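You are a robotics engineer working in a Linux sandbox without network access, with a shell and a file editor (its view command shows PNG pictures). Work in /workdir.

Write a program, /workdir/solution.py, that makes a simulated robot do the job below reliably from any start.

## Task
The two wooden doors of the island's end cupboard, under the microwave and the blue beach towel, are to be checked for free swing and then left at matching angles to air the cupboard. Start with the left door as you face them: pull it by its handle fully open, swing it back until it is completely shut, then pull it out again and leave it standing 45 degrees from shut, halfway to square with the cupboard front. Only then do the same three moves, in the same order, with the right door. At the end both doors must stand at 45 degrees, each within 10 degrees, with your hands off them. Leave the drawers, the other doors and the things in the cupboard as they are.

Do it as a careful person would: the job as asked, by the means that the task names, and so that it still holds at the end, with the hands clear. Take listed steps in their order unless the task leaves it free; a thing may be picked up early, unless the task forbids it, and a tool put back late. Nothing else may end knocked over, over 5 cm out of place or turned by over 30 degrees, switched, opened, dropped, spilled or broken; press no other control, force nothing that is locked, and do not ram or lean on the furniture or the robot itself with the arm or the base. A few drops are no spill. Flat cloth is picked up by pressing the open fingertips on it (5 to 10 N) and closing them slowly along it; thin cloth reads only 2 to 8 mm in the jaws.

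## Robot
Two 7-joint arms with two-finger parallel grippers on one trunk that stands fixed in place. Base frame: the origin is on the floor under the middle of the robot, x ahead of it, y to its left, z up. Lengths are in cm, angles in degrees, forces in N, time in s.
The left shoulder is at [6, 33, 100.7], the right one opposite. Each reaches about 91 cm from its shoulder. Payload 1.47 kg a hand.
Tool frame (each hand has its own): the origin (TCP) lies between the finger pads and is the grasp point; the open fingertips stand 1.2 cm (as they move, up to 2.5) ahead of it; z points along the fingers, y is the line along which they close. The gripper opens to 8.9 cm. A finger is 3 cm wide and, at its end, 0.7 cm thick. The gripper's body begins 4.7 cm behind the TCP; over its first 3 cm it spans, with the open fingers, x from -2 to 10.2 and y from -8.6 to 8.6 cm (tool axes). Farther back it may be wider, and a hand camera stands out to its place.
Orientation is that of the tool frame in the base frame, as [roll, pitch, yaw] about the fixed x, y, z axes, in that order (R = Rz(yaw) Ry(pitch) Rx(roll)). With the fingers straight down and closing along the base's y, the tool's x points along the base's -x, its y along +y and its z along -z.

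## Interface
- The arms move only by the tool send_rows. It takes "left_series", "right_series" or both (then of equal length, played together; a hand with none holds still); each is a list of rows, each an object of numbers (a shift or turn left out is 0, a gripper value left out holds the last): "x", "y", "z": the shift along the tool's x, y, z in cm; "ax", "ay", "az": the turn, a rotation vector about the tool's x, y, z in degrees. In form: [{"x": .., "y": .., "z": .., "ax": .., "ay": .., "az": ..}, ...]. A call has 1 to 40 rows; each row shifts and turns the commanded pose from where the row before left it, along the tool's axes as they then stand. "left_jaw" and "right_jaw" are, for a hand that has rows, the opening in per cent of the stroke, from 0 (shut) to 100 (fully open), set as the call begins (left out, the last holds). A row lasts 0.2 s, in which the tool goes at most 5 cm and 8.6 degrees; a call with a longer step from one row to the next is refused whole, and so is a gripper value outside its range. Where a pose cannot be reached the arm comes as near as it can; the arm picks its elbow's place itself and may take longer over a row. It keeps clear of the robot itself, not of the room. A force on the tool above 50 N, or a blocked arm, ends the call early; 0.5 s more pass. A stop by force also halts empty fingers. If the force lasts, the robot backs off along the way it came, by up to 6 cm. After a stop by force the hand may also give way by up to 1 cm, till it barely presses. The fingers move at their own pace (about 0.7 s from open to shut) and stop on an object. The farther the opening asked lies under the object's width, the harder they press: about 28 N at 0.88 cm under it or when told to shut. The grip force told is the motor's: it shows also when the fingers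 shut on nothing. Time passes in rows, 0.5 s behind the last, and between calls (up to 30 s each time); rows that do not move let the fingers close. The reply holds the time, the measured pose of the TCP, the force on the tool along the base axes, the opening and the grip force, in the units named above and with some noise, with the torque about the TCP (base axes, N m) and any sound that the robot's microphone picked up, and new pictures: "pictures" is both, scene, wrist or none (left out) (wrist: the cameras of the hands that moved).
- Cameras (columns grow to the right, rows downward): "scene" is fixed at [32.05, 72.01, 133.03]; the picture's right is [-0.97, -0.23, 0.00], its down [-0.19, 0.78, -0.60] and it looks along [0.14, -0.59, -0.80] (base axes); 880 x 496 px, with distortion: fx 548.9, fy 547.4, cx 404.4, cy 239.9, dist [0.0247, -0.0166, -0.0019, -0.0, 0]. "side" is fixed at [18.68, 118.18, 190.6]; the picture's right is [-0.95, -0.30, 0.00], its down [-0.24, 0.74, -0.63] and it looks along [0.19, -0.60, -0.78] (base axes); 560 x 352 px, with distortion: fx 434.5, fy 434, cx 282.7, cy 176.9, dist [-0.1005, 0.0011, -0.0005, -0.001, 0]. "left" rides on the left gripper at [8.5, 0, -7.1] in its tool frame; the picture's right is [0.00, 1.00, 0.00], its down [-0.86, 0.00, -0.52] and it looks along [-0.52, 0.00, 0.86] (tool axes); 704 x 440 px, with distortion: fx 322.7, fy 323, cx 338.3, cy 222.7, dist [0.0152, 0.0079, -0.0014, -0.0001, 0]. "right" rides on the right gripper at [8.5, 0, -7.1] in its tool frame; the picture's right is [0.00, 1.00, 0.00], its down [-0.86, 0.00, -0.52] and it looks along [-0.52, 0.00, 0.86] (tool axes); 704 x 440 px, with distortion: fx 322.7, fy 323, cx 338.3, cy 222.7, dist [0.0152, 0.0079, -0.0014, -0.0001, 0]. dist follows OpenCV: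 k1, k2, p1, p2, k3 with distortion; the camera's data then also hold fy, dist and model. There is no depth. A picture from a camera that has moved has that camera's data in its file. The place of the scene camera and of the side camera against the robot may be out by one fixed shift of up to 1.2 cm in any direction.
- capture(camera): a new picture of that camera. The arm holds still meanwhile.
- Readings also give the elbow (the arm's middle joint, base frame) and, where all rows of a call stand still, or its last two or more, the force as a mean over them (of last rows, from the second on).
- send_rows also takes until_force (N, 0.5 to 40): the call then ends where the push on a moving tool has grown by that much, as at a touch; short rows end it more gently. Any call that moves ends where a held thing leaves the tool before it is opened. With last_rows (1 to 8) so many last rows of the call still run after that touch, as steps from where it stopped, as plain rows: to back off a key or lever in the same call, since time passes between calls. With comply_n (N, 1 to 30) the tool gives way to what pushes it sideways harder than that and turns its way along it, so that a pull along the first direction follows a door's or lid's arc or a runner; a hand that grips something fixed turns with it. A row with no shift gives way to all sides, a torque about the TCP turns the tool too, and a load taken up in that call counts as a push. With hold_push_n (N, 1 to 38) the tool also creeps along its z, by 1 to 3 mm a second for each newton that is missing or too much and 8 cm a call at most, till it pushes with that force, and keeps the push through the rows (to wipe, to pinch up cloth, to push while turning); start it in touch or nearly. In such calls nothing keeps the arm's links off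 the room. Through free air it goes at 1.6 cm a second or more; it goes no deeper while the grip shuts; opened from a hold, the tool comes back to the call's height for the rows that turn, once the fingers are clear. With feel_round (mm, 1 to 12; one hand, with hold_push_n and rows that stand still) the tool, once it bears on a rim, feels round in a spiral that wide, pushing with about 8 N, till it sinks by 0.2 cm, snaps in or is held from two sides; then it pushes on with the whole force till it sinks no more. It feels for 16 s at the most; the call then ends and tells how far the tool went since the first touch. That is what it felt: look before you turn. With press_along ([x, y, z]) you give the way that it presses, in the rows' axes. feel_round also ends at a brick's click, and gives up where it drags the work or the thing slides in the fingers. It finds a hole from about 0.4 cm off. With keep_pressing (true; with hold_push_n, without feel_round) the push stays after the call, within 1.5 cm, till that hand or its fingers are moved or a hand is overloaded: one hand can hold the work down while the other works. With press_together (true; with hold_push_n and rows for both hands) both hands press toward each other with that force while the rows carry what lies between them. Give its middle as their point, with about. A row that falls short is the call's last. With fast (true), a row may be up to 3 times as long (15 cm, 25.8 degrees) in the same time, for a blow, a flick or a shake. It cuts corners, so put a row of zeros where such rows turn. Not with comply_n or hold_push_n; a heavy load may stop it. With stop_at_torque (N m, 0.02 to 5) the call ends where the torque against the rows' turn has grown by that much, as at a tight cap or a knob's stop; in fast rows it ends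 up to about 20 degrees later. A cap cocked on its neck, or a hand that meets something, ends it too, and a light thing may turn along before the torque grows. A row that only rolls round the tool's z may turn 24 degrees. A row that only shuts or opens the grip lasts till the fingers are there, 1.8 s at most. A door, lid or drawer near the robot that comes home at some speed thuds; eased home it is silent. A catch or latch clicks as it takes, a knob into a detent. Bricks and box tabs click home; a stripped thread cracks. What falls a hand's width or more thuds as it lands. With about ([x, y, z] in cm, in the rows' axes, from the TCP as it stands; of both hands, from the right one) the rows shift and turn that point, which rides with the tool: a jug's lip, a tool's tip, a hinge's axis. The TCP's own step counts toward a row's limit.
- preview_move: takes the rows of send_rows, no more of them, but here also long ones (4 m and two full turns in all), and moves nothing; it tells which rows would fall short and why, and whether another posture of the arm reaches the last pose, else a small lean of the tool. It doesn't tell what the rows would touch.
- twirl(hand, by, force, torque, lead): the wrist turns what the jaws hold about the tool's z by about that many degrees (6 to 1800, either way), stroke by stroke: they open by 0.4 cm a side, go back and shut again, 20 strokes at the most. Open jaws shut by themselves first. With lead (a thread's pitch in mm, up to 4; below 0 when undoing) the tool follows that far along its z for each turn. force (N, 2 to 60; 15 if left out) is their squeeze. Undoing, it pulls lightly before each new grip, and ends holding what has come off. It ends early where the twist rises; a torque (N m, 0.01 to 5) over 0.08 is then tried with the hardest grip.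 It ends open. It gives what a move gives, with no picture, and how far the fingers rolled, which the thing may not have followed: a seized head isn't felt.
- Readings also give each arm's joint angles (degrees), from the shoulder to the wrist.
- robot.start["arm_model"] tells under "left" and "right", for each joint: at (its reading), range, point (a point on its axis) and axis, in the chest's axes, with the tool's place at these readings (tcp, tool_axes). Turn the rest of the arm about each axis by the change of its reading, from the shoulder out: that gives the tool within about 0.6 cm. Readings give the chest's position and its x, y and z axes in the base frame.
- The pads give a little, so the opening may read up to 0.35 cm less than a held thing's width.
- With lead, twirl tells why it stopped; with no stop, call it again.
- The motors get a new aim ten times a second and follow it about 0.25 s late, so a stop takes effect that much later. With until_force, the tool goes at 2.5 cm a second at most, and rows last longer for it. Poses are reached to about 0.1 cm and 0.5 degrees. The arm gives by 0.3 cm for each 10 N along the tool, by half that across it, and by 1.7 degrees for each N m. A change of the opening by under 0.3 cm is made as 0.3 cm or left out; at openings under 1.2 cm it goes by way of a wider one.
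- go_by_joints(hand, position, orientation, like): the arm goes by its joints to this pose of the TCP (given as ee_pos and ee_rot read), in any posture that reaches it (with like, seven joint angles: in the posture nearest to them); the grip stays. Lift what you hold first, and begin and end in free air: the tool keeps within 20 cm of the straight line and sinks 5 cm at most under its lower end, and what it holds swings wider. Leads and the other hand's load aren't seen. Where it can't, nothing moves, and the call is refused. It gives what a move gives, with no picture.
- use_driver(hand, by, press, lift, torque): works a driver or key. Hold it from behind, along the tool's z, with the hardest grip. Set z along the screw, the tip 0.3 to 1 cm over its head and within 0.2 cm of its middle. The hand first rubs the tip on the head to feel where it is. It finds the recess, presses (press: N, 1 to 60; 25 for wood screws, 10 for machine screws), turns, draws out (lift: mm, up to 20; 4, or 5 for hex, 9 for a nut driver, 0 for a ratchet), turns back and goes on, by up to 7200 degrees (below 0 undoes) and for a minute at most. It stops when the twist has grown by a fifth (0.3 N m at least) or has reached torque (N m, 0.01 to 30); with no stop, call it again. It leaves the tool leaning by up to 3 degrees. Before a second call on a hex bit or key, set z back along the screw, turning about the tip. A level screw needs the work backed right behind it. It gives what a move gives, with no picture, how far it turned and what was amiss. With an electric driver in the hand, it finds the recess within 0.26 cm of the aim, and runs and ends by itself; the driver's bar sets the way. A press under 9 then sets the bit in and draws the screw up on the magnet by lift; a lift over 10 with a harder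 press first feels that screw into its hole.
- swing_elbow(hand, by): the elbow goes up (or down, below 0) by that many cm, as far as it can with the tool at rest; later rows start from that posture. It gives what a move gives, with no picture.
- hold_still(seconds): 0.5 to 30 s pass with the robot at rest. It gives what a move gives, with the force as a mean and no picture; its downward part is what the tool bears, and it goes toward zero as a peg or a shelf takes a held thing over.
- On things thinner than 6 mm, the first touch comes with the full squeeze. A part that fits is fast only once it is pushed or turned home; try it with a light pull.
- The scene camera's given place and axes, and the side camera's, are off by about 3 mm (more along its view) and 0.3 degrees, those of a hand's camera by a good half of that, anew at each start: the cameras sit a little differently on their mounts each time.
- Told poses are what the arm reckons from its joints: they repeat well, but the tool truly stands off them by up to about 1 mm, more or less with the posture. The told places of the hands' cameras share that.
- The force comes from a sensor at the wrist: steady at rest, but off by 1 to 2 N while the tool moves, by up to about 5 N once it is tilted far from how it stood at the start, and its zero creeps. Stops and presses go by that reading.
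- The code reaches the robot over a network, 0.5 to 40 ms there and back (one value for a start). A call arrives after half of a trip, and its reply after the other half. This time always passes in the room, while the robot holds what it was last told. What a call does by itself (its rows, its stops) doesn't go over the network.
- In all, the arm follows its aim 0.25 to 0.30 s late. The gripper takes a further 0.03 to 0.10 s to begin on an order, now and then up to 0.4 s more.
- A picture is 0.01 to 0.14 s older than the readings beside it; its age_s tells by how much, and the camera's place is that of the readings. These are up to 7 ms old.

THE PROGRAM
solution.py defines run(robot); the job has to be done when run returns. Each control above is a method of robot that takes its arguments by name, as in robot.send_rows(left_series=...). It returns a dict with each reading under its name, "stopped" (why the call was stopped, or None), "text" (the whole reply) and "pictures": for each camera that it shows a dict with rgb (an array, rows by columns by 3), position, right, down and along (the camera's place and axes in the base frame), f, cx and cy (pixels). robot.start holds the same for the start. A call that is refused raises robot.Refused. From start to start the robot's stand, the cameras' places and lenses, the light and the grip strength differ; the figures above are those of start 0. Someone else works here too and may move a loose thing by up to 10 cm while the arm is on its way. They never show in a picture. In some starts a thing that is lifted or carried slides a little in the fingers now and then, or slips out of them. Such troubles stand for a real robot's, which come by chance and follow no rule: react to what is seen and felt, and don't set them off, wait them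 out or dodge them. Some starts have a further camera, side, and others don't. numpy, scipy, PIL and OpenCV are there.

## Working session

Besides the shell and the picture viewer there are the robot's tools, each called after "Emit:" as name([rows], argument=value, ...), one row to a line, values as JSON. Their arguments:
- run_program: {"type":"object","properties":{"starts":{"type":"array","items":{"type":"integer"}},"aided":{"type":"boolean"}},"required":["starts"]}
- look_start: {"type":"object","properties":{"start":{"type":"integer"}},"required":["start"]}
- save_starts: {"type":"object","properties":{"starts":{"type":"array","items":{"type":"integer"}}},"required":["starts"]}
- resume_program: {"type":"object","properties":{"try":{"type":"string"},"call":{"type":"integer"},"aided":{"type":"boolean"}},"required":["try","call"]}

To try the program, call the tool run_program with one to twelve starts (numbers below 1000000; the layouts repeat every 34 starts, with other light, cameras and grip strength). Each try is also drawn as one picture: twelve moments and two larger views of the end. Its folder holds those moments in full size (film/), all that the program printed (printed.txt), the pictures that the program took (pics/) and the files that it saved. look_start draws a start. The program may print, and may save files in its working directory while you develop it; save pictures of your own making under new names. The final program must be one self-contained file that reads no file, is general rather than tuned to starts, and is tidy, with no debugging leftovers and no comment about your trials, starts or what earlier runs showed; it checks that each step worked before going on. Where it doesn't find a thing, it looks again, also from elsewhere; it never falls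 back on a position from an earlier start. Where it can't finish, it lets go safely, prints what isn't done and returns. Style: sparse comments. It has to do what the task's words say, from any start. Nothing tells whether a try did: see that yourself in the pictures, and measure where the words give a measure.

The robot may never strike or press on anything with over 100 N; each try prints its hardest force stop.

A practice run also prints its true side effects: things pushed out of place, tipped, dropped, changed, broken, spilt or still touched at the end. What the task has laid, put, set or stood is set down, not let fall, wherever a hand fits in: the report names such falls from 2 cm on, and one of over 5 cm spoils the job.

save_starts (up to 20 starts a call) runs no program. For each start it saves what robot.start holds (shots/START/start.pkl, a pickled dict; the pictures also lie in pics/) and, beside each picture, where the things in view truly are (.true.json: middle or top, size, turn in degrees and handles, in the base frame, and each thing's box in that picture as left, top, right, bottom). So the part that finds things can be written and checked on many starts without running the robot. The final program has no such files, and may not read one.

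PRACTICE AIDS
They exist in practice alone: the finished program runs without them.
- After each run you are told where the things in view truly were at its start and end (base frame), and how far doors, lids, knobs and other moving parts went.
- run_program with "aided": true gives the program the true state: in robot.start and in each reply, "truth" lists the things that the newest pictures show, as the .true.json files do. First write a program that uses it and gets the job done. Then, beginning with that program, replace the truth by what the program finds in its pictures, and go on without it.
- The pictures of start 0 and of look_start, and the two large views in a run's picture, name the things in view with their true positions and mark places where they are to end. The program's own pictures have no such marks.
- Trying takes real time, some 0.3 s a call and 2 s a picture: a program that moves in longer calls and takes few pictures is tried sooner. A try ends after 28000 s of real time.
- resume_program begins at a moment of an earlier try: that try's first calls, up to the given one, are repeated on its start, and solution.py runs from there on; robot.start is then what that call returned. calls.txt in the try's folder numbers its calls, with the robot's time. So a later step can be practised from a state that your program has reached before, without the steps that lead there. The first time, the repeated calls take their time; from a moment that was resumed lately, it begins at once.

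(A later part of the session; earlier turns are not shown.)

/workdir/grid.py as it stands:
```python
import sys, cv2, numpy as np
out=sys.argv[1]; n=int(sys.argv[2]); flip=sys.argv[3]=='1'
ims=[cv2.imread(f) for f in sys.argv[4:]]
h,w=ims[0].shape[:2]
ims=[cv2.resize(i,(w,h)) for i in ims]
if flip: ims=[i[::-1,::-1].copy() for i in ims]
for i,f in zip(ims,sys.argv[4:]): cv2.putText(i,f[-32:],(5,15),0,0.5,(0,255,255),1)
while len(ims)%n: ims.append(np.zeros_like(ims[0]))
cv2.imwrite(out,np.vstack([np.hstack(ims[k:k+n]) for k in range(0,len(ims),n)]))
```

```bash
cd /workdir && cat devwrap.py show.py kin.py vp.py last.sh; ls runs | tail -30
```

```text
_run = run
class _Log:
    def __init__(s, robot):
        s._r = robot; s.start = robot.start; s.Refused = robot.Refused; s.f = open('log.txt', 'w'); s.n = 0
    def __getattr__(s, name):
        def call(**k):
            r = getattr(s._r, name)(**k); s.n += 1
            h = k.get('hand') or k.get('camera') or ('left' if 'left_series' in k else 'right')
            opt = {a: b for a, b in k.items() if a.endswith(('jaw', 'force'))}
            line = '%d %s %s' % (s.n, name[:4], h[0])
            if h + '_ee_pos' in r:
                line += ' n=%d %s t=%.0f p=%s F=%s T=%s gap=%s/%s q=%s' % (len(k.get(h + '_series', [])), list(opt.values()) or '', r['clock'], np.round(r[h + '_ee_pos'], 1).tolist(), r[h + '_wrist_force'], np.round(r[h + '_wrist_torque'], 1).tolist(), r[h + '_finger_gap'], r[('left' if h == 'right' else 'right') + '_finger_gap'], np.round(r[h + '_joint angles']).astype(int).tolist())
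                line = line.replace(', ', ',')
            if r.get('stopped'): line += ' STOP ' + r['stopped'][11:17] + r['stopped'].split(':')[1][:40].replace(' the force on the tool changed by as mu','')
            for l in r['text'].split('\n'):
                if not l.startswith(('clock', 'left_', 'right_', 'chest', 'pictures', 'truth', 'taken', 'stopped')) and 'joints allow' not in l: line += ' | ' + l[:120]
            for t in r.get('truth') or []:
                if 'door' in t['name'] and 'button' not in t['name']: line += ' %s=%s' % (t['name'].split()[-2][0].upper(), t['now'])
                if 'towel' in t['name']: line += ' tw=%s%s' % (t['centre'], t['own_corners'][1])
            s.f.write(line + '\n'); s.f.flush()
            return r
        return call
def run(robot):
    L = _Log(robot); old = Hand.settle
    def settle(self, reply, aim):
        old(self, reply, aim)
        L.f.write('      miss %s turn %s\n' % (np.round(self.pose[0] - aim[0], 2).tolist(), np.round(Rotation.from_matrix(self.pose[1] @ aim[1].T).as_rotvec(degrees=True), 1).tolist()))
    Hand.settle = settle
    _run(L)
import sys,re
L=open(sys.argv[1]+'/log.txt').read().replace('\n      miss',' miss').split('\n')
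a,b=(int(sys.argv[2]),int(sys.argv[3])) if len(sys.argv)>2 else (0,999)
for l in L:
    if l and a<=int(l.split()[0])<=b:
        l=re.sub(r' T=\[.*?\]','',l).replace(', ',',').replace('send ','').replace(' M=6.0','').replace('| heard: ','')
        if 'capt' not in l: print(l[:230])
import pickle, numpy as np
from scipy.spatial.transform import Rotation as Rot
from scipy.optimize import least_squares
S=pickle.load(open('/workdir/shots/0/start.pkl','rb'))
class Arm:
    def __init__(s,side,S=S):
        m=S['arm_model'][side]; s.at=np.array(m['at']); s.rng=np.array(m['range'])
        s.pt=np.array(m['point'])+[0,0,100.7]; s.ax=np.array(m['axis']); s.ax/=np.linalg.norm(s.ax,axis=1)[:,None]
        s.tcp=np.array(m['tcp'])+[0,0,100.7]; s.R=np.array(m['tool_axes']).T
    def fk(s,q):
        R=np.eye(3); t=np.zeros(3); pts=[]
        Rs=Rot.from_rotvec(s.ax*np.radians(q-s.at)[:,None]).as_matrix()
        for i in range(7):
            pts.append(R@s.pt[i]+t)
            t=t+R@(s.pt[i]-Rs[i]@s.pt[i]); R=R@Rs[i]
        return R@s.tcp+t, R@s.R, np.array(pts)
    def ik(s,p,R,q0,w=0.002):
        def f(q):
            a,b,_=s.fk(q)
            return np.r_[a-p,Rot.from_matrix(R.T@b).as_rotvec()*30,w*(q-q0)]
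        r=least_squares(f,np.clip(q0,s.rng[:,0]+2.1,s.rng[:,1]-2.1),bounds=(s.rng[:,0]+2,s.rng[:,1]-2))
        return r.x,np.linalg.norm(r.fun[:6])
def tool(yaw,pitch):
    # fingers point along heading yaw, pitch below level; camera underneath
    y,p=np.radians([yaw,pitch])
    z=np.array([np.cos(p)*np.cos(y),np.cos(p)*np.sin(y),-np.sin(p)])
    Y=np.array([-np.sin(y),np.cos(y),0]); return np.c_[np.cross(Y,z),Y,z]
if __name__=='__main__':
    np.set_printoptions(precision=1,suppress=True,linewidth=150)
    for side,hs in (('left',[(77,10.9),(77,5.9),(72,.9),(77,3.5)]),('right',[(77,3.5),(77,-1.5),(72,-6.5)])):
        A=Arm(side)
        for h in hs:
          for z in (58,62):
            print(side,h,z)
            for yaw in (0,10,20,30):
                yw=yaw*(-1 if side=='left' else 1)
                out=[]
                for pitch in (0,10,20,30,40,50,60):
                    R=tool(yw,pitch); p=np.array([*h,z])
                    # wrist centre distance
                    J7=p-24.7*R[:,2]; sh=A.pt[0]; d=sh-J7; a=d@R[:,2]; r=np.linalg.norm(d-a*R[:,2])
                    out.append(np.hypot(a,r-7.6))
                print('   yaw',yaw,np.array(out))
    A=Arm('left'); print(np.linalg.norm(A.pt[3]-A.pt[1]),np.linalg.norm(A.pt[5]-A.pt[3]),A.pt[6]-A.pt[5],A.tcp-A.pt[6])
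from glob_ik import *
from lib import rolled
A=Arm('left'); rng=np.random.default_rng(0)
like=np.array([-30,35,40,140,150,60,-110.])
for sh in ((0,0),(0,-5),(-5,-5),(-5,-10)):
  for yaw in (-35,-45,-55):
        out=''
        h=np.array([np.cos(np.radians(yaw)),np.sin(np.radians(yaw)),0]); e=np.array([52.5,1.3,84.5])+[*sh,0]
        for p,R in ((e-14*h+[0,5,12],rolled(yaw,20,90)),(e-10*h,rolled(yaw,0,100)),(e+[-1,-1,9.5],rolled(yaw,0,90)),(e+[13.5,7,-4.5],rolled(yaw,20,90))):
            Q0=like+rng.normal(size=(150,7))*[30,15,30,15,30,20,20]
            Q,er,P=ikb(A,Q0,p,R); m=margin(A,Q); ok=(er<.03)&(m>6)
            if ok.any():
                Q=Q[ok]; k=np.linalg.norm(Q-like,axis=1).argmin(); out+='%-36s'%Q[k].round().astype(int)
            else: out+='%-36s'%'-'
        print(sh,yaw,out)
date; D=$(ls -d /workdir/runs/* | tail -1); echo $D; sed 's/ stop=None//; s/ elb=.*\]//' $D/printed.txt | cut -c1-${1:-250} > /tmp/p.txt; ls $D/pics/*.png | sed 's/.*\///' | tr '\n' ' '
002_start1
004_start0
005_start0
006_start0
007_start0
008_start0
009_start0
010_start0
011_start0
012_start0
012_start1
012_start12
012_start19
012_start2
012_start22
012_start3
012_start5
013_start22
013_start3
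013_start5
014_start22
014_start3
014_start5
```

```bash
cd /workdir && python show.py runs/014_start5 40 200; cat glob_ik.py; ls runs/014_start5 runs/014_start5/pics runs/014_start5/film
```

```text
40 l n=5  t=74 p=[52.0,8.8,60.8] F=[1.7,2.9,0.5] gap=1.48/8.88 q=[-16,64,26,120,140,49,-21] L=32.1 R=0.0 miss [0.05,0.08,-0.04] turn [0.4,-0.0,0.3]
41 l n=5  t=75 p=[45.4,15.2,60.8] F=[3.0,3.3,-0.5] gap=1.41/8.88 q=[-24,60,21,130,120,52,-18] L=45.9 R=0.0 miss [0.07,0.09,-0.03] turn [-0.0,-0.4,0.3]
42 l n=1 [45] t=77 p=[45.4,15.2,60.8] F=[0.1,0.3,0.3] gap=4.03/8.88 q=[-24,60,21,130,119,52,-18] L=45.9 R=0.0
43 l n=6  t=79 p=[40.4,22.7,65.0] F=[-0.1,-0.2,0.0] gap=4.03/8.88 q=[-34,48,15,143,107,56,-14] L=45.9 R=0.0 miss [-0.11,-0.03,0.01] turn [0.1,0.2,-0.1]
44 l n=18  t=83 p=[41.0,21.4,86.0] F=[-0.4,-0.1,0.1] gap=4.03/8.88 q=[-37,8,18,167,110,81,-86] L=45.9 R=0.0 miss [-0.01,0.06,0.03] turn [-0.1,-0.2,-0.0]
45 r n=1 [45] t=84 p=[46.1,-42.0,68.0] F=[0.7,0.2,1.0] gap=4.0/4.03 q=[-48,35,15,141,114,45,0] L=45.9 R=0.0
46 r n=13  t=88 p=[68.8,-8.4,62.1] F=[0.7,0.2,1.5] gap=4.0/4.03 q=[-6,71,27,92,162,37,-20] L=45.9 R=0.0 tw=[89.3,0.0,87.8][70.9,-33.9,55.3] miss [0.22,-0.07,-0.12] turn [-0.1,0.1,0.1]
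47 r n=18 [4] t=91 p=[71.3,-6.9,60.8] F=[-0.1,-0.1,1.6] gap=4.0/4.03 q=[-3,76,26,81,161,33,-19] STOP row 15c L=45.9 R=-0.0 tw=[89.3,0.0,87.8][71.1,-33.8,55.3] miss [-0.79,-0.64,0.46] turn [-0.1,0.1,-0.0]
48 r n=1 [0] t=92 p=[71.3,-6.9,60.8] F=[0.3,0.6,1.9] gap=1.59/4.03 q=[-3,76,26,81,161,33,-19] L=45.9 R=0.0 tw=[89.3,0.0,87.8][71.0,-33.8,55.3]
49 r n=6  t=94 p=[68.6,-7.2,60.8] F=[3.2,-1.8,1.4] gap=1.59/4.03 q=[-5,73,26,89,159,37,-19] L=45.9 R=4.1 tw=[89.2,0.0,87.8][70.7,-33.8,55.3] miss [0.01,-0.17,0.04] turn [-0.2,-0.2,-0.4]
50 r n=4  t=95 p=[60.9,-9.3,60.8] F=[2.4,-2.3,2.2] gap=1.55/4.03 q=[-12,67,26,107,148,44,-18] L=45.9 R=16.1 tw=[88.1,0.2,88.3][66.5,-30.9,56.6] miss [0.04,-0.11,0.02] turn [-0.1,-0.3,-0.3]
51 r n=4  t=97 p=[53.8,-13.0,60.8] F=[3.4,-2.8,2.7] gap=1.52/4.03 q=[-19,63,24,120,134,49,-17] L=45.9 R=28.3 miss [0.01,-0.1,0.02] turn [0.1,-0.4,0.0]
52 r n=4  t=98 p=[47.6,-18.1,60.8] F=[4.1,-2.8,4.0] gap=1.44/4.03 q=[-26,59,19,129,119,53,-15] L=45.9 R=40.3 miss [0.02,-0.05,0.02] turn [-0.2,-0.2,-0.4]
53 l n=1 [100] t=99 p=[41.1,21.4,86.0] F=[-0.2,0.2,0.3] gap=8.88/1.44 q=[-37,8,18,167,110,81,-86] L=45.9 R=40.3
54 l n=6  t=101 p=[43.1,4.3,93.1] F=[-0.6,0.6,0.0] gap=8.88/1.44 q=[-8,-16,45,158,163,44,-69] L=45.9 R=40.3 tw=[86.5,0.0,89.5][54.7,-22.7,66.8] miss [-0.05,0.02,0.06] turn [0.0,-0.1,0.2]
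56 l n=4  t=102 p=[43.2,4.2,81.1] F=[-0.8,0.3,0.2] gap=8.88/1.44 q=[-12,37,32,155,150,88,-110] L=45.9 R=40.3 tw=[86.5,0.0,89.5][54.7,-22.7,66.8] miss [0.05,-0.05,0.09] turn [-0.1,-0.1,0.2]
58 l n=2  t=103 p=[43.9,0.3,83.0] F=[-0.6,0.2,-0.2] gap=8.88/1.44 q=[-8,33,33,151,152,82,-115] L=45.9 R=40.3 tw=[86.5,0.0,89.5][54.7,-22.7,66.8] miss [0.04,0.02,-0.02] turn [-0.3,-0.1,0.0]
59 l n=6  t=105 p=[49.1,-6.0,83.0] F=[-0.4,0.3,0.2] gap=8.88/1.44 q=[-1,39,34,136,157,73,-116] L=45.9 R=40.3 tw=[86.5,0.0,89.5][54.7,-22.7,66.8] miss [0.0,-0.06,0.04] turn [-0.0,-0.1,-0.1]
60 l n=1 [0] t=107 p=[49.1,-6.0,83.0] F=[-0.5,0.0,0.6] gap=0.33/1.44 q=[-1,39,34,136,157,73,-116] L=45.9 R=40.3 tw=[86.6,0.1,89.5][53.9,-21.3,68.8]
61 l n=5  t=109 p=[46.6,-4.6,92.4] F=[-0.4,0.2,-0.1] gap=0.33/1.44 q=[-11,16,48,146,164,65,-95] L=45.9 R=40.4 tw=[86.3,0.2,90.1][51.9,-21.9,69.9] miss [0.05,0.07,-0.05] turn [-0.1,0.1,0.1]
62 r n=5  t=110 p=[42.6,-24.3,60.8] F=[4.9,-2.2,1.5] gap=1.37/0.33 q=[-31,57,11,132,100,56,-11] L=45.9 R=52.4 tw=[86.0,0.0,90.3][46.3,-23.3,74.6] miss [-0.02,0.01,-0.03] turn [-0.2,-0.2,-0.3]
63 r n=4  t=112 p=[39.1,-31.5,60.8] F=[3.3,-0.9,1.7] gap=1.26/0.33 q=[-35,56,3,130,81,62,-6] L=45.9 R=64.5 tw=[85.9,-0.1,90.4][38.9,-28.8,82.7] miss [-0.03,0.01,-0.02] turn [-0.3,-0.2,-0.6]
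64 r n=4  t=113 p=[37.2,-39.2,60.8] F=[1.5,0.9,2.3] gap=1.18/0.33 q=[-37,58,-5,121,64,70,0] L=45.9 R=76.4 tw=[86.3,0.3,90.1][51.0,-22.5,70.2] miss [0.01,0.14,-0.03] turn [0.1,-0.0,0.5]
65 r n=5  t=114 p=[36.8,-47.2,60.8] F=[0.5,1.4,2.5] gap=1.29/0.33 q=[-40,62,-10,105,51,79,5] L=45.9 R=88.5 tw=[86.3,0.2,90.1][48.5,-24.0,70.7] miss [0.03,0.05,-0.01] turn [-0.4,0.3,0.6]
66 r n=40 [8] t=121 p=[38.0,-54.9,60.8] F=[0.8,1.3,1.5] gap=1.33/0.33 q=[-44,72,-12,82,41,92,9] STOP row 29c L=45.9 R=100.0 tw=[86.3,0.2,90.1][49.8,-23.1,70.2] miss [-1.33,4.16,0.02] turn [-0.0,0.3,-4.7]
67 r n=35 [11.207431642295335] t=122 p=[38.1,-54.9,60.8] F=[1.2,0.8,1.1] gap=1.33/0.33 q=[-44,72,-12,82,41,92,9] STOP row 6 c L=45.9 R=100.0 tw=[86.3,0.2,90.1][49.8,-23.0,70.2] miss [-2.86,7.48,0.02] turn [-0.1,0.1,-9.4]
68 r n=5  t=124 p=[36.7,-46.1,60.9] F=[2.4,0.5,1.5] gap=1.26/0.33 q=[-41,61,-9,109,52,77,4] L=45.9 R=86.7 tw=[86.3,0.2,90.1][50.4,-22.7,70.2] miss [-0.01,0.06,0.03] turn [-0.7,0.0,0.5]
69 r n=5  t=126 p=[37.4,-37.4,60.8] F=[0.8,-0.1,5.5] gap=1.18/0.33 q=[-38,56,-2,124,67,66,-1] L=45.9 R=73.7 tw=[86.4,0.3,90.1][51.4,-22.4,70.2] miss [-0.07,-0.08,0.01] turn [-0.2,-0.1,-0.2]
70 r n=5  t=127 p=[40.2,-29.0,60.8] F=[-0.5,-0.1,5.6] gap=1.29/0.33 q=[-35,56,7,132,87,58,-8] L=45.9 R=60.5 tw=[86.4,0.3,90.1][52.6,-22.2,70.5] miss [-0.11,0.02,-0.05] turn [-0.5,-0.1,-0.9]
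71 r n=5  t=129 p=[44.8,-21.4,60.8] F=[-2.4,1.8,3.6] gap=1.41/0.33 q=[-30,58,17,131,108,53,-14] L=45.9 R=47.2 tw=[86.5,0.4,90.2][54.0,-22.3,71.1] miss [-0.08,0.13,-0.11] turn [-0.3,-0.1,-0.2]
72 r n=5  t=130 p=[50.9,-15.1,60.8] F=[-1.6,2.5,1.0] gap=1.44/0.33 q=[-24,62,24,124,128,49,-17] L=45.9 R=34.1 tw=[86.7,0.5,90.3][59.6,-18.0,72.9] miss [-0.07,0.15,-0.13] turn [-0.3,-0.1,-0.3]
73 r n=5  t=132 p=[58.3,-10.3,60.8] F=[-2.0,3.2,-0.5] gap=1.52/0.33 q=[-15,66,27,112,144,45,-19] L=45.9 R=21.0 tw=[86.8,0.5,90.5][65.5,-12.3,80.2] miss [-0.07,0.19,-0.11] turn [-0.3,-0.0,-0.2]
74 r n=5  t=133 p=[66.5,-7.4,60.8] F=[-0.8,3.7,-0.6] gap=1.55/0.33 q=[-7,72,27,94,157,39,-19] L=45.9 R=7.9 tw=[86.9,0.6,90.5][72.2,-9.7,87.5] miss [-0.14,0.18,-0.09] turn [-0.2,-0.2,-0.2]
75 r n=34 [12] t=140 p=[71.8,-6.6,60.8] F=[-1.0,0.5,1.1] gap=1.59/0.33 q=[-1,76,26,80,165,33,-19] STOP row 32c click L=45.9 R=-0.0 tw=[86.6,0.4,90.2][60.1,-15.7,71.9] miss [-1.43,0.1,-0.05] turn [-0.2,0.6,1.2]
76 r n=8  t=142 p=[68.6,-7.0,60.9] F=[2.1,3.3,-0.4] gap=1.59/0.33 q=[-5,73,26,89,158,37,-18] L=45.9 R=4.7 tw=[86.5,0.3,90.1][57.9,-17.6,70.5] miss [0.03,0.17,-0.02] turn [0.3,-0.2,-0.1]
77 r n=5  t=144 p=[59.8,-9.6,60.9] F=[-0.2,3.8,1.3] gap=1.52/0.33 q=[-13,67,27,109,146,45,-18] L=45.9 R=18.5 tw=[86.3,0.2,90.1][51.5,-21.9,69.8] miss [-0.11,0.03,0.0] turn [-0.2,-0.2,-0.1]
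78 r n=5  t=145 p=[52.0,-14.2,60.9] F=[0.2,1.5,3.1] gap=1.48/0.33 q=[-21,62,23,123,130,50,-16] L=45.9 R=32.0 tw=[86.3,0.2,90.1][51.9,-21.6,69.8] miss [0.03,-0.04,0.01] turn [0.2,-0.1,-0.1]
79 r n=5  t=147 p=[45.3,-20.6,60.9] F=[2.3,-0.2,1.0] gap=1.41/0.33 q=[-28,58,16,131,111,54,-14] L=45.9 R=46.0 tw=[86.1,0.1,90.2][48.2,-23.4,71.4] miss [0.03,-0.14,0.01] turn [-0.0,-0.3,-0.2]
80 l n=12  t=150 p=[61.1,-1.6,79.0] F=[-0.3,0.6,0.8] gap=0.33/1.41 q=[-4,44,32,112,147,34,-93] L=45.9 R=46.0 tw=[87.8,0.4,89.1][46.2,-20.1,84.3] miss [0.06,-0.02,-0.01] turn [-0.1,0.1,-0.1]
81 l n=1 [60] t=151 p=[61.2,-1.6,79.0] F=[-0.5,0.6,0.6] gap=5.33/1.37 q=[-4,44,32,112,147,34,-93] L=45.9 R=46.0 tw=[87.8,0.3,89.0][46.1,-20.3,84.5]
82 l n=12  t=154 p=[45.1,13.3,86.9] F=[-0.2,0.3,0.0] gap=5.33/1.37 q=[-28,4,35,161,134,67,-80] L=45.9 R=46.0 miss [0.03,-0.04,-0.09] turn [0.1,0.2,0.3]
83 l n=5  t=156 p=[38.9,1.2,93.0] F=[-0.6,0.4,1.1] gap=5.33/1.37 q=[-6,-23,54,160,174,42,-68] L=45.9 R=46.0 miss [-0.01,0.02,0.02] turn [0.0,-0.1,0.1]
85 l n=4  t=157 p=[39.0,1.2,91.8] F=[0.1,0.2,0.7] gap=5.33/1.37 q=[-23,-34,75,161,175,48,-54] | left hand out of reach,approached as far as the arm can: row 1 (row 1: joint 5 at its end (1 is at the shoulder); short L=45.9 R=46.0 
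from kin import *
import heapq, sys
np.set_printoptions(precision=0,suppress=True,linewidth=170)
def rotb(ax,a):
    Kx=np.array([[0,-ax[2],ax[1]],[ax[2],0,-ax[0]],[-ax[1],ax[0],0]])
    return np.eye(3)+np.sin(a)[:,None,None]*Kx+(1-np.cos(a))[:,None,None]*(Kx@Kx)
def fkb(A,Q):
    n=len(Q); R=np.tile(np.eye(3),(n,1,1)); t=np.zeros((n,3)); P=np.zeros((n,7,3)); X=np.zeros((n,7,3))
    for i in range(7):
        P[:,i]=R@A.pt[i]+t; X[:,i]=R@A.ax[i]
        Ri=rotb(A.ax[i],np.radians(Q[:,i]-A.at[i]))
        t=t+np.einsum('nij,nj->ni',R,A.pt[i]-Ri@A.pt[i]); R=R@Ri
    return R@A.tcp+t,R@A.R,P,X
def ikb(A,Q,p,R,it=25):
    Q=Q.copy()
    for k in range(it):
        a,b,P,X=fkb(A,Q)
        e=np.c_[p-a,Rot.from_matrix(R@b.transpose(0,2,1)).as_rotvec()*30]
        J=np.concatenate([np.cross(X,a[:,None]-P),X*30],2).transpose(0,2,1)
        d=np.einsum('nji,nj->ni',J,np.linalg.solve(J@J.transpose(0,2,1)+np.eye(6)*(4 if k<it-8 else .02),e[:,:,None])[:,:,0])
        d=np.degrees(d); d*=np.minimum(1,30/np.abs(d).max(1).clip(1e-9))[:,None]
        Q=(Q+d+180)%360-180
    return Q,np.linalg.norm(e,axis=1),P
def arc(side,hx,hy,z,pitch,th,off):
    s=1 if side=='left' else -1
    piv=np.array([hx+3.1,hy+s*38.3,0]); rel=np.array([-3.1,-s*38.3,z])
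    Rz=Rot.from_euler('z',-s*th,degrees=True).as_matrix()
    R=Rz@tool(-s*off,pitch)
    return piv+Rz@rel-0.6*R[:,2], R
def margin(A,Q):
    m=np.minimum(Q-A.rng[:,0],A.rng[:,1]-Q); m[:,3]=np.minimum(m[:,3],Q[:,3]-23)
    return m.min(1)
def best(A,poses,N=400):
    rng=np.random.default_rng(0); prev=None; L=[]
    for p,R in poses:
        Q0=rng.uniform([-90,40,-90,40,-180,-90,-180],[90,115,90,130,180,150,180],(N,7))
        if prev is not None: Q0=np.r_[Q0[:N//2],prev[rng.integers(len(prev),size=N//2)]]
        Q,e,P=ikb(A,Q0,p,R); m=margin(A,Q); ok=(e<0.03)&(m>0)&(Q[:,1]>0)
        Q=Q[ok]; m=m[ok]
        if not len(Q): return -99,None
        if prev is None: sc=m; par=None
        else:
            D=np.abs(Q[:,None]-prev[None]); D=D.max(2)
            c=np.where(D<24,sc[None]-D*0.002,-99); par=c.argmax(1); sc=np.minimum(c.max(1),m)
        L.append((Q,par)); prev=Q
    i=sc.argmax(); s=sc[i]; path=[]
    for Q,par in L[::-1]:
        path.append(Q[i]); i=par[i] if par is not None else 0
    return s,np.array(path[::-1])
if __name__=='__main__':
    side=sys.argv[1]; A=Arm(side)
    for hx,hy in ([(77,3.5),(72,-6.5)] if side=='right' else [(77,10.9),(72,0.9)]):
        print(side,hx,hy)
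        for pitch in (10,20,30,40,50):
            print(' pitch',pitch,[(off,int(best(A,[arc(side,hx,hy,60.5,pitch,th,off) for th in np.arange(0,101,5)])[0])) for off in (-15,0,10,20,30)],flush=True)
runs/014_start5:
calls.txt
film
film.png
log.txt
pics
printed.txt
solution.py

runs/014_start5/film:
00_0s.png
01_13s.png
02_25s.png
03_37s.png
04_54s.png
05_68s.png
06_84s.png
07_97s.png
08_109s.png
09_121s.png
10_140s.png
11_157s.png

runs/014_start5/pics:
000_left.json
000_left.png
000_right.json
000_right.png
000_scene.json
000_scene.png
000_side.json
000_side.png
008_left.json
008_left.png
010_left.json
010_left.png
012_left.json
012_left.png
014_right.json
014_right.png
017_right.json
017_right.png
070_left.json
070_left.png
073_left.json
073_left.png
106_left.json
106_left.png
```

```bash
cd /workdir && python grid.py /tmp/g.png 2 0 runs/014_start5/film/08_109s.png runs/014_start5/film/11_157s.png runs/014_start3/film/11*.png runs/014_start22/film/11*.png; python -c "
from PIL import Image; print(Image.open('/tmp/g.png').size)"; python show.py runs/014_start3 78 200;  python show.py runs/014_start22 78 200
```

```text
(1280, 800)
78 r n=5  t=153 p=[56.7,-4.6,60.5] F=[-1.3,3.1,-0.6] gap=1.48/0.45 q=[-10,68,28,109,142,43,-18] L=46.0 R=32.3 tw=[91.3,10.2,90.0][56.6,-12.5,69.6] miss [-0.1,0.07,0.02] turn [0.1,-0.2,-0.2]
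79 r n=5  t=154 p=[50.2,-11.0,60.5] F=[-1.1,2.7,-0.5] gap=1.4/0.45 q=[-18,63,24,121,124,48,-15] L=46.0 R=46.0 tw=[91.1,10.0,90.2][52.4,-14.5,71.4] miss [0.06,-0.04,0.03] turn [-0.1,-0.2,-0.2]
80 l n=12  t=157 p=[66.2,7.9,79.1] F=[-0.5,0.5,-0.5] gap=0.4/1.4 q=[-9,43,25,110,128,37,-78] L=46.0 R=46.1 tw=[92.8,10.3,89.1][51.3,-10.3,83.9] miss [0.06,0.01,-0.02] turn [-0.1,-0.1,0.1]
81 l n=1 [60] t=159 p=[66.2,8.0,79.1] F=[-0.4,0.3,-0.3] gap=5.33/1.4 q=[-9,43,25,110,128,37,-78] L=46.0 R=46.1 tw=[92.8,10.3,89.0][51.1,-10.6,84.4]
82 l n=12  t=162 p=[50.2,22.9,87.2] F=[-0.5,0.0,-0.5] gap=5.33/1.4 q=[-34,10,22,152,112,68,-74] L=46.0 R=46.1 miss [0.03,-0.04,0.06] turn [0.2,-0.1,0.3]
83 l n=5  t=163 p=[43.9,10.8,93.0] F=[-0.5,0.3,-0.4] gap=5.33/1.4 q=[-16,-22,40,164,147,52,-60] L=46.0 R=46.1 miss [0.02,-0.02,-0.02] turn [-0.1,-0.1,0.1]
85 l n=4  t=164 p=[43.9,10.9,81.0] F=[-0.1,0.2,-0.7] gap=5.33/1.4 q=[-24,35,27,158,136,86,-108] L=46.0 R=46.2 miss [-0.04,0.07,-0.02] turn [0.3,-0.1,0.2]
87 l n=7  t=167 p=[46.2,30.8,86.0] F=[-0.2,0.1,-0.8] gap=5.33/1.4 q=[-40,16,8,152,95,81,-78] L=46.0 R=46.1 miss [0.05,-0.1,0.05] turn [0.0,0.1,0.2]
88 r n=1 [45] t=169 p=[50.2,-11.2,60.4] F=[0.5,1.1,-0.4] gap=4.05/5.33 q=[-18,63,24,121,124,48,-15] L=46.0 R=46.2
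89 r n=6  t=171 p=[45.3,-18.8,64.8] F=[0.4,1.0,-0.5] gap=4.05/5.33 q=[-30,51,21,136,114,51,-13] L=46.0 R=46.2 miss [0.02,-0.24,0.03] turn [-0.2,-0.1,0.2]
78 r n=5  t=155 p=[57.2,-9.1,60.4] F=[0.2,1.5,1.6] gap=1.48/0.28 q=[-14,67,26,111,135,44,-15] L=45.3 R=31.1 tw=[91.8,5.4,90.3][66.9,-13.8,74.1] miss [-0.04,-0.04,0.04] turn [0.3,-0.2,0.0]
79 r n=5  t=157 p=[50.4,-15.6,60.5] F=[1.5,-0.6,-0.4] gap=1.4/0.28 q=[-22,61,21,122,117,49,-11] L=45.3 R=45.4 tw=[91.6,5.3,90.0][60.8,-17.7,69.3] miss [-0.05,-0.31,0.07] turn [-0.2,0.0,-0.1]
80 l n=11  t=160 p=[66.0,3.2,78.0] F=[0.6,0.2,-0.6] gap=0.28/1.4 q=[-6,47,29,105,135,33,-85] L=45.3 R=45.4 tw=[93.5,5.3,88.4][66.7,-23.5,63.1] miss [0.32,0.11,-0.06] turn [0.1,-0.2,0.4]
81 l n=1 [60] t=161 p=[66.0,3.2,78.0] F=[0.4,0.2,-0.2] gap=5.32/1.4 q=[-6,47,29,105,135,33,-85] L=45.3 R=45.4 tw=[94.0,4.9,88.0][70.3,-27.0,61.0]
82 l n=12  t=164 p=[49.9,18.2,86.1] F=[0.4,0.5,-0.4] gap=5.32/1.4 q=[-34,13,30,152,121,65,-79] L=45.3 R=45.4 miss [0.11,0.03,0.04] turn [0.3,-0.1,0.0]
83 l n=5  t=166 p=[43.5,6.0,93.0] F=[0.6,0.5,-0.2] gap=5.32/1.4 q=[-15,-19,49,160,158,47,-64] L=45.3 R=45.4 miss [0.18,-0.02,0.05] turn [-0.1,-0.1,0.3]
85 l n=4  t=167 p=[43.5,5.9,81.0] F=[0.1,0.5,-0.1] gap=5.32/1.4 q=[-20,38,34,156,145,85,-111] L=45.3 R=45.4 miss [0.16,-0.08,0.01] turn [0.1,-0.1,0.3]
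87 l n=7  t=170 p=[45.9,26.2,86.1] F=[0.3,0.4,-0.3] gap=5.32/1.4 q=[-39,14,15,156,103,79,-80] L=45.3 R=45.4 miss [0.04,-0.1,0.06] turn [0.0,0.1,0.0]
88 r n=1 [45] t=171 p=[50.3,-15.5,60.5] F=[1.5,-0.5,-0.7] gap=4.05/5.32 q=[-22,62,21,122,117,49,-11] L=45.3 R=45.4
89 r n=5  t=173 p=[45.5,-23.2,64.7] F=[1.6,-0.7,-0.9] gap=4.05/5.32 q=[-32,50,17,136,106,54,-8] L=45.3 R=45.4 miss [-0.05,-0.19,0.03] turn [0.0,0.2,0.3]
```

View /tmp/g.png

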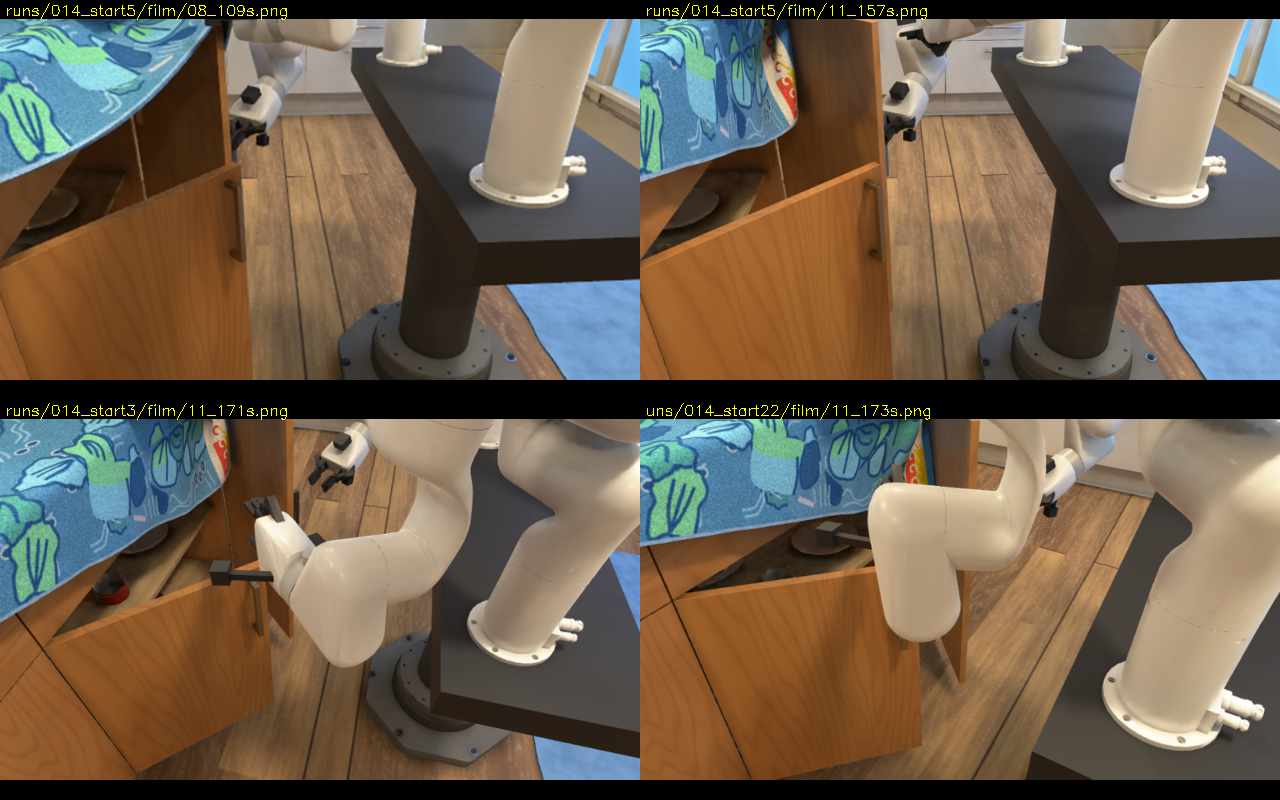

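```bash
cd /workdir && ls runs/014_start3/pics/*.png runs/014_start22/pics/*.png | tr '\n' ' '; python grid.py /tmp/g.png 3 0 runs/014_start5/pics/070_left.png runs/014_start5/pics/073_left.png runs/014_start5/pics/106_left.png $(ls runs/014_start3/pics/1*_left.png) $(ls runs/014_start22/pics/1*_left.png | head -1); cat runs/014_start*/printed.txt | cut -c1-200; grep -n "" runs/014_start5/calls.txt | sed -n '60,110p' | cut -c1-80
```

```text
runs/014_start22/pics/000_left.png runs/014_start22/pics/000_right.png runs/014_start22/pics/000_scene.png runs/014_start22/pics/000_side.png runs/014_start22/pics/008_left.png runs/014_start22/pics/010_left.png runs/014_start22/pics/013_left.png runs/014_start22/pics/015_right.png runs/014_start22/pics/017_right.png runs/014_start22/pics/071_left.png runs/014_start22/pics/074_left.png runs/014_start22/pics/107_left.png runs/014_start22/pics/109_left.png runs/014_start3/pics/000_left.png runs/014_start3/pics/000_right.png runs/014_start3/pics/000_scene.png runs/014_start3/pics/000_side.png runs/014_start3/pics/008_left.png runs/014_start3/pics/010_left.png runs/014_start3/pics/012_left.png runs/014_start3/pics/014_right.png runs/014_start3/pics/017_right.png runs/014_start3/pics/071_left.png runs/014_start3/pics/073_left.png runs/014_start3/pics/106_left.png runs/014_start3/pics/108_left.png True 0.6225369744565742
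True -0.6700550048200099
True 0.3626707991896418
True
True -0.4449026384438842
None
True 1.1750143533869948
True -0.6058677446112604
True 1.2020933708639516
True
True -0.42552457123459364
None
True 0.834377952721556
True -0.5899439388215115
True 1.081497957607437
True
True -0.8649891933986689
Traceback (most recent call last):
  File "solution.py", line 489, in run
    _run(L)
    ~~~~^^^
  File "solution.py", line 456, in run
    print(towel.find())
          ~~~~~~~~~~^^
  File "solution.py", line 377, in find
    self.hand.travel((position + height * UP, tool(self.heading + 5, pitch, 90)))
    ~~~~~~~~~~~~~~~~^^^^^^^^^^^^^^^^^^^^^^^^^^^^^^^^^^^^^^^^^^^^^^^^^^^^^^^^^^^^^
  File "solution.py", line 234, in travel
    raise Unfinished(f'the {self.side} hand could not get to {np.round(way[-1][0])}')
<run_path>.Unfinished: the left hand could not get to [39.  1. 81.]
60:60 107.2 s send_rows
61:61 108.7 s send_rows
62:62 110.3 s send_rows
63:63 111.6 s send_rows
64:64 113.0 s send_rows
65:65 114.5 s send_rows
66:66 120.8 s send_rows
67:67 122.5 s send_rows
68:68 124.0 s send_rows
69:69 125.6 s send_rows
70:70 127.1 s send_rows
71:71 128.7 s send_rows
72:72 130.2 s send_rows
73:73 131.7 s send_rows
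74:74 133.3 s send_rows
75:75 140.2 s send_rows
76:76 142.3 s send_rows
77:77 143.8 s send_rows
78:78 145.4 s send_rows
79:79 146.9 s send_rows
80:80 150.0 s send_rows
81:81 151.2 s send_rows
82:82 154.1 s send_rows
83:83 155.8 s send_rows
84:84 155.9 s capture
85:85 156.7 s send_rows
```

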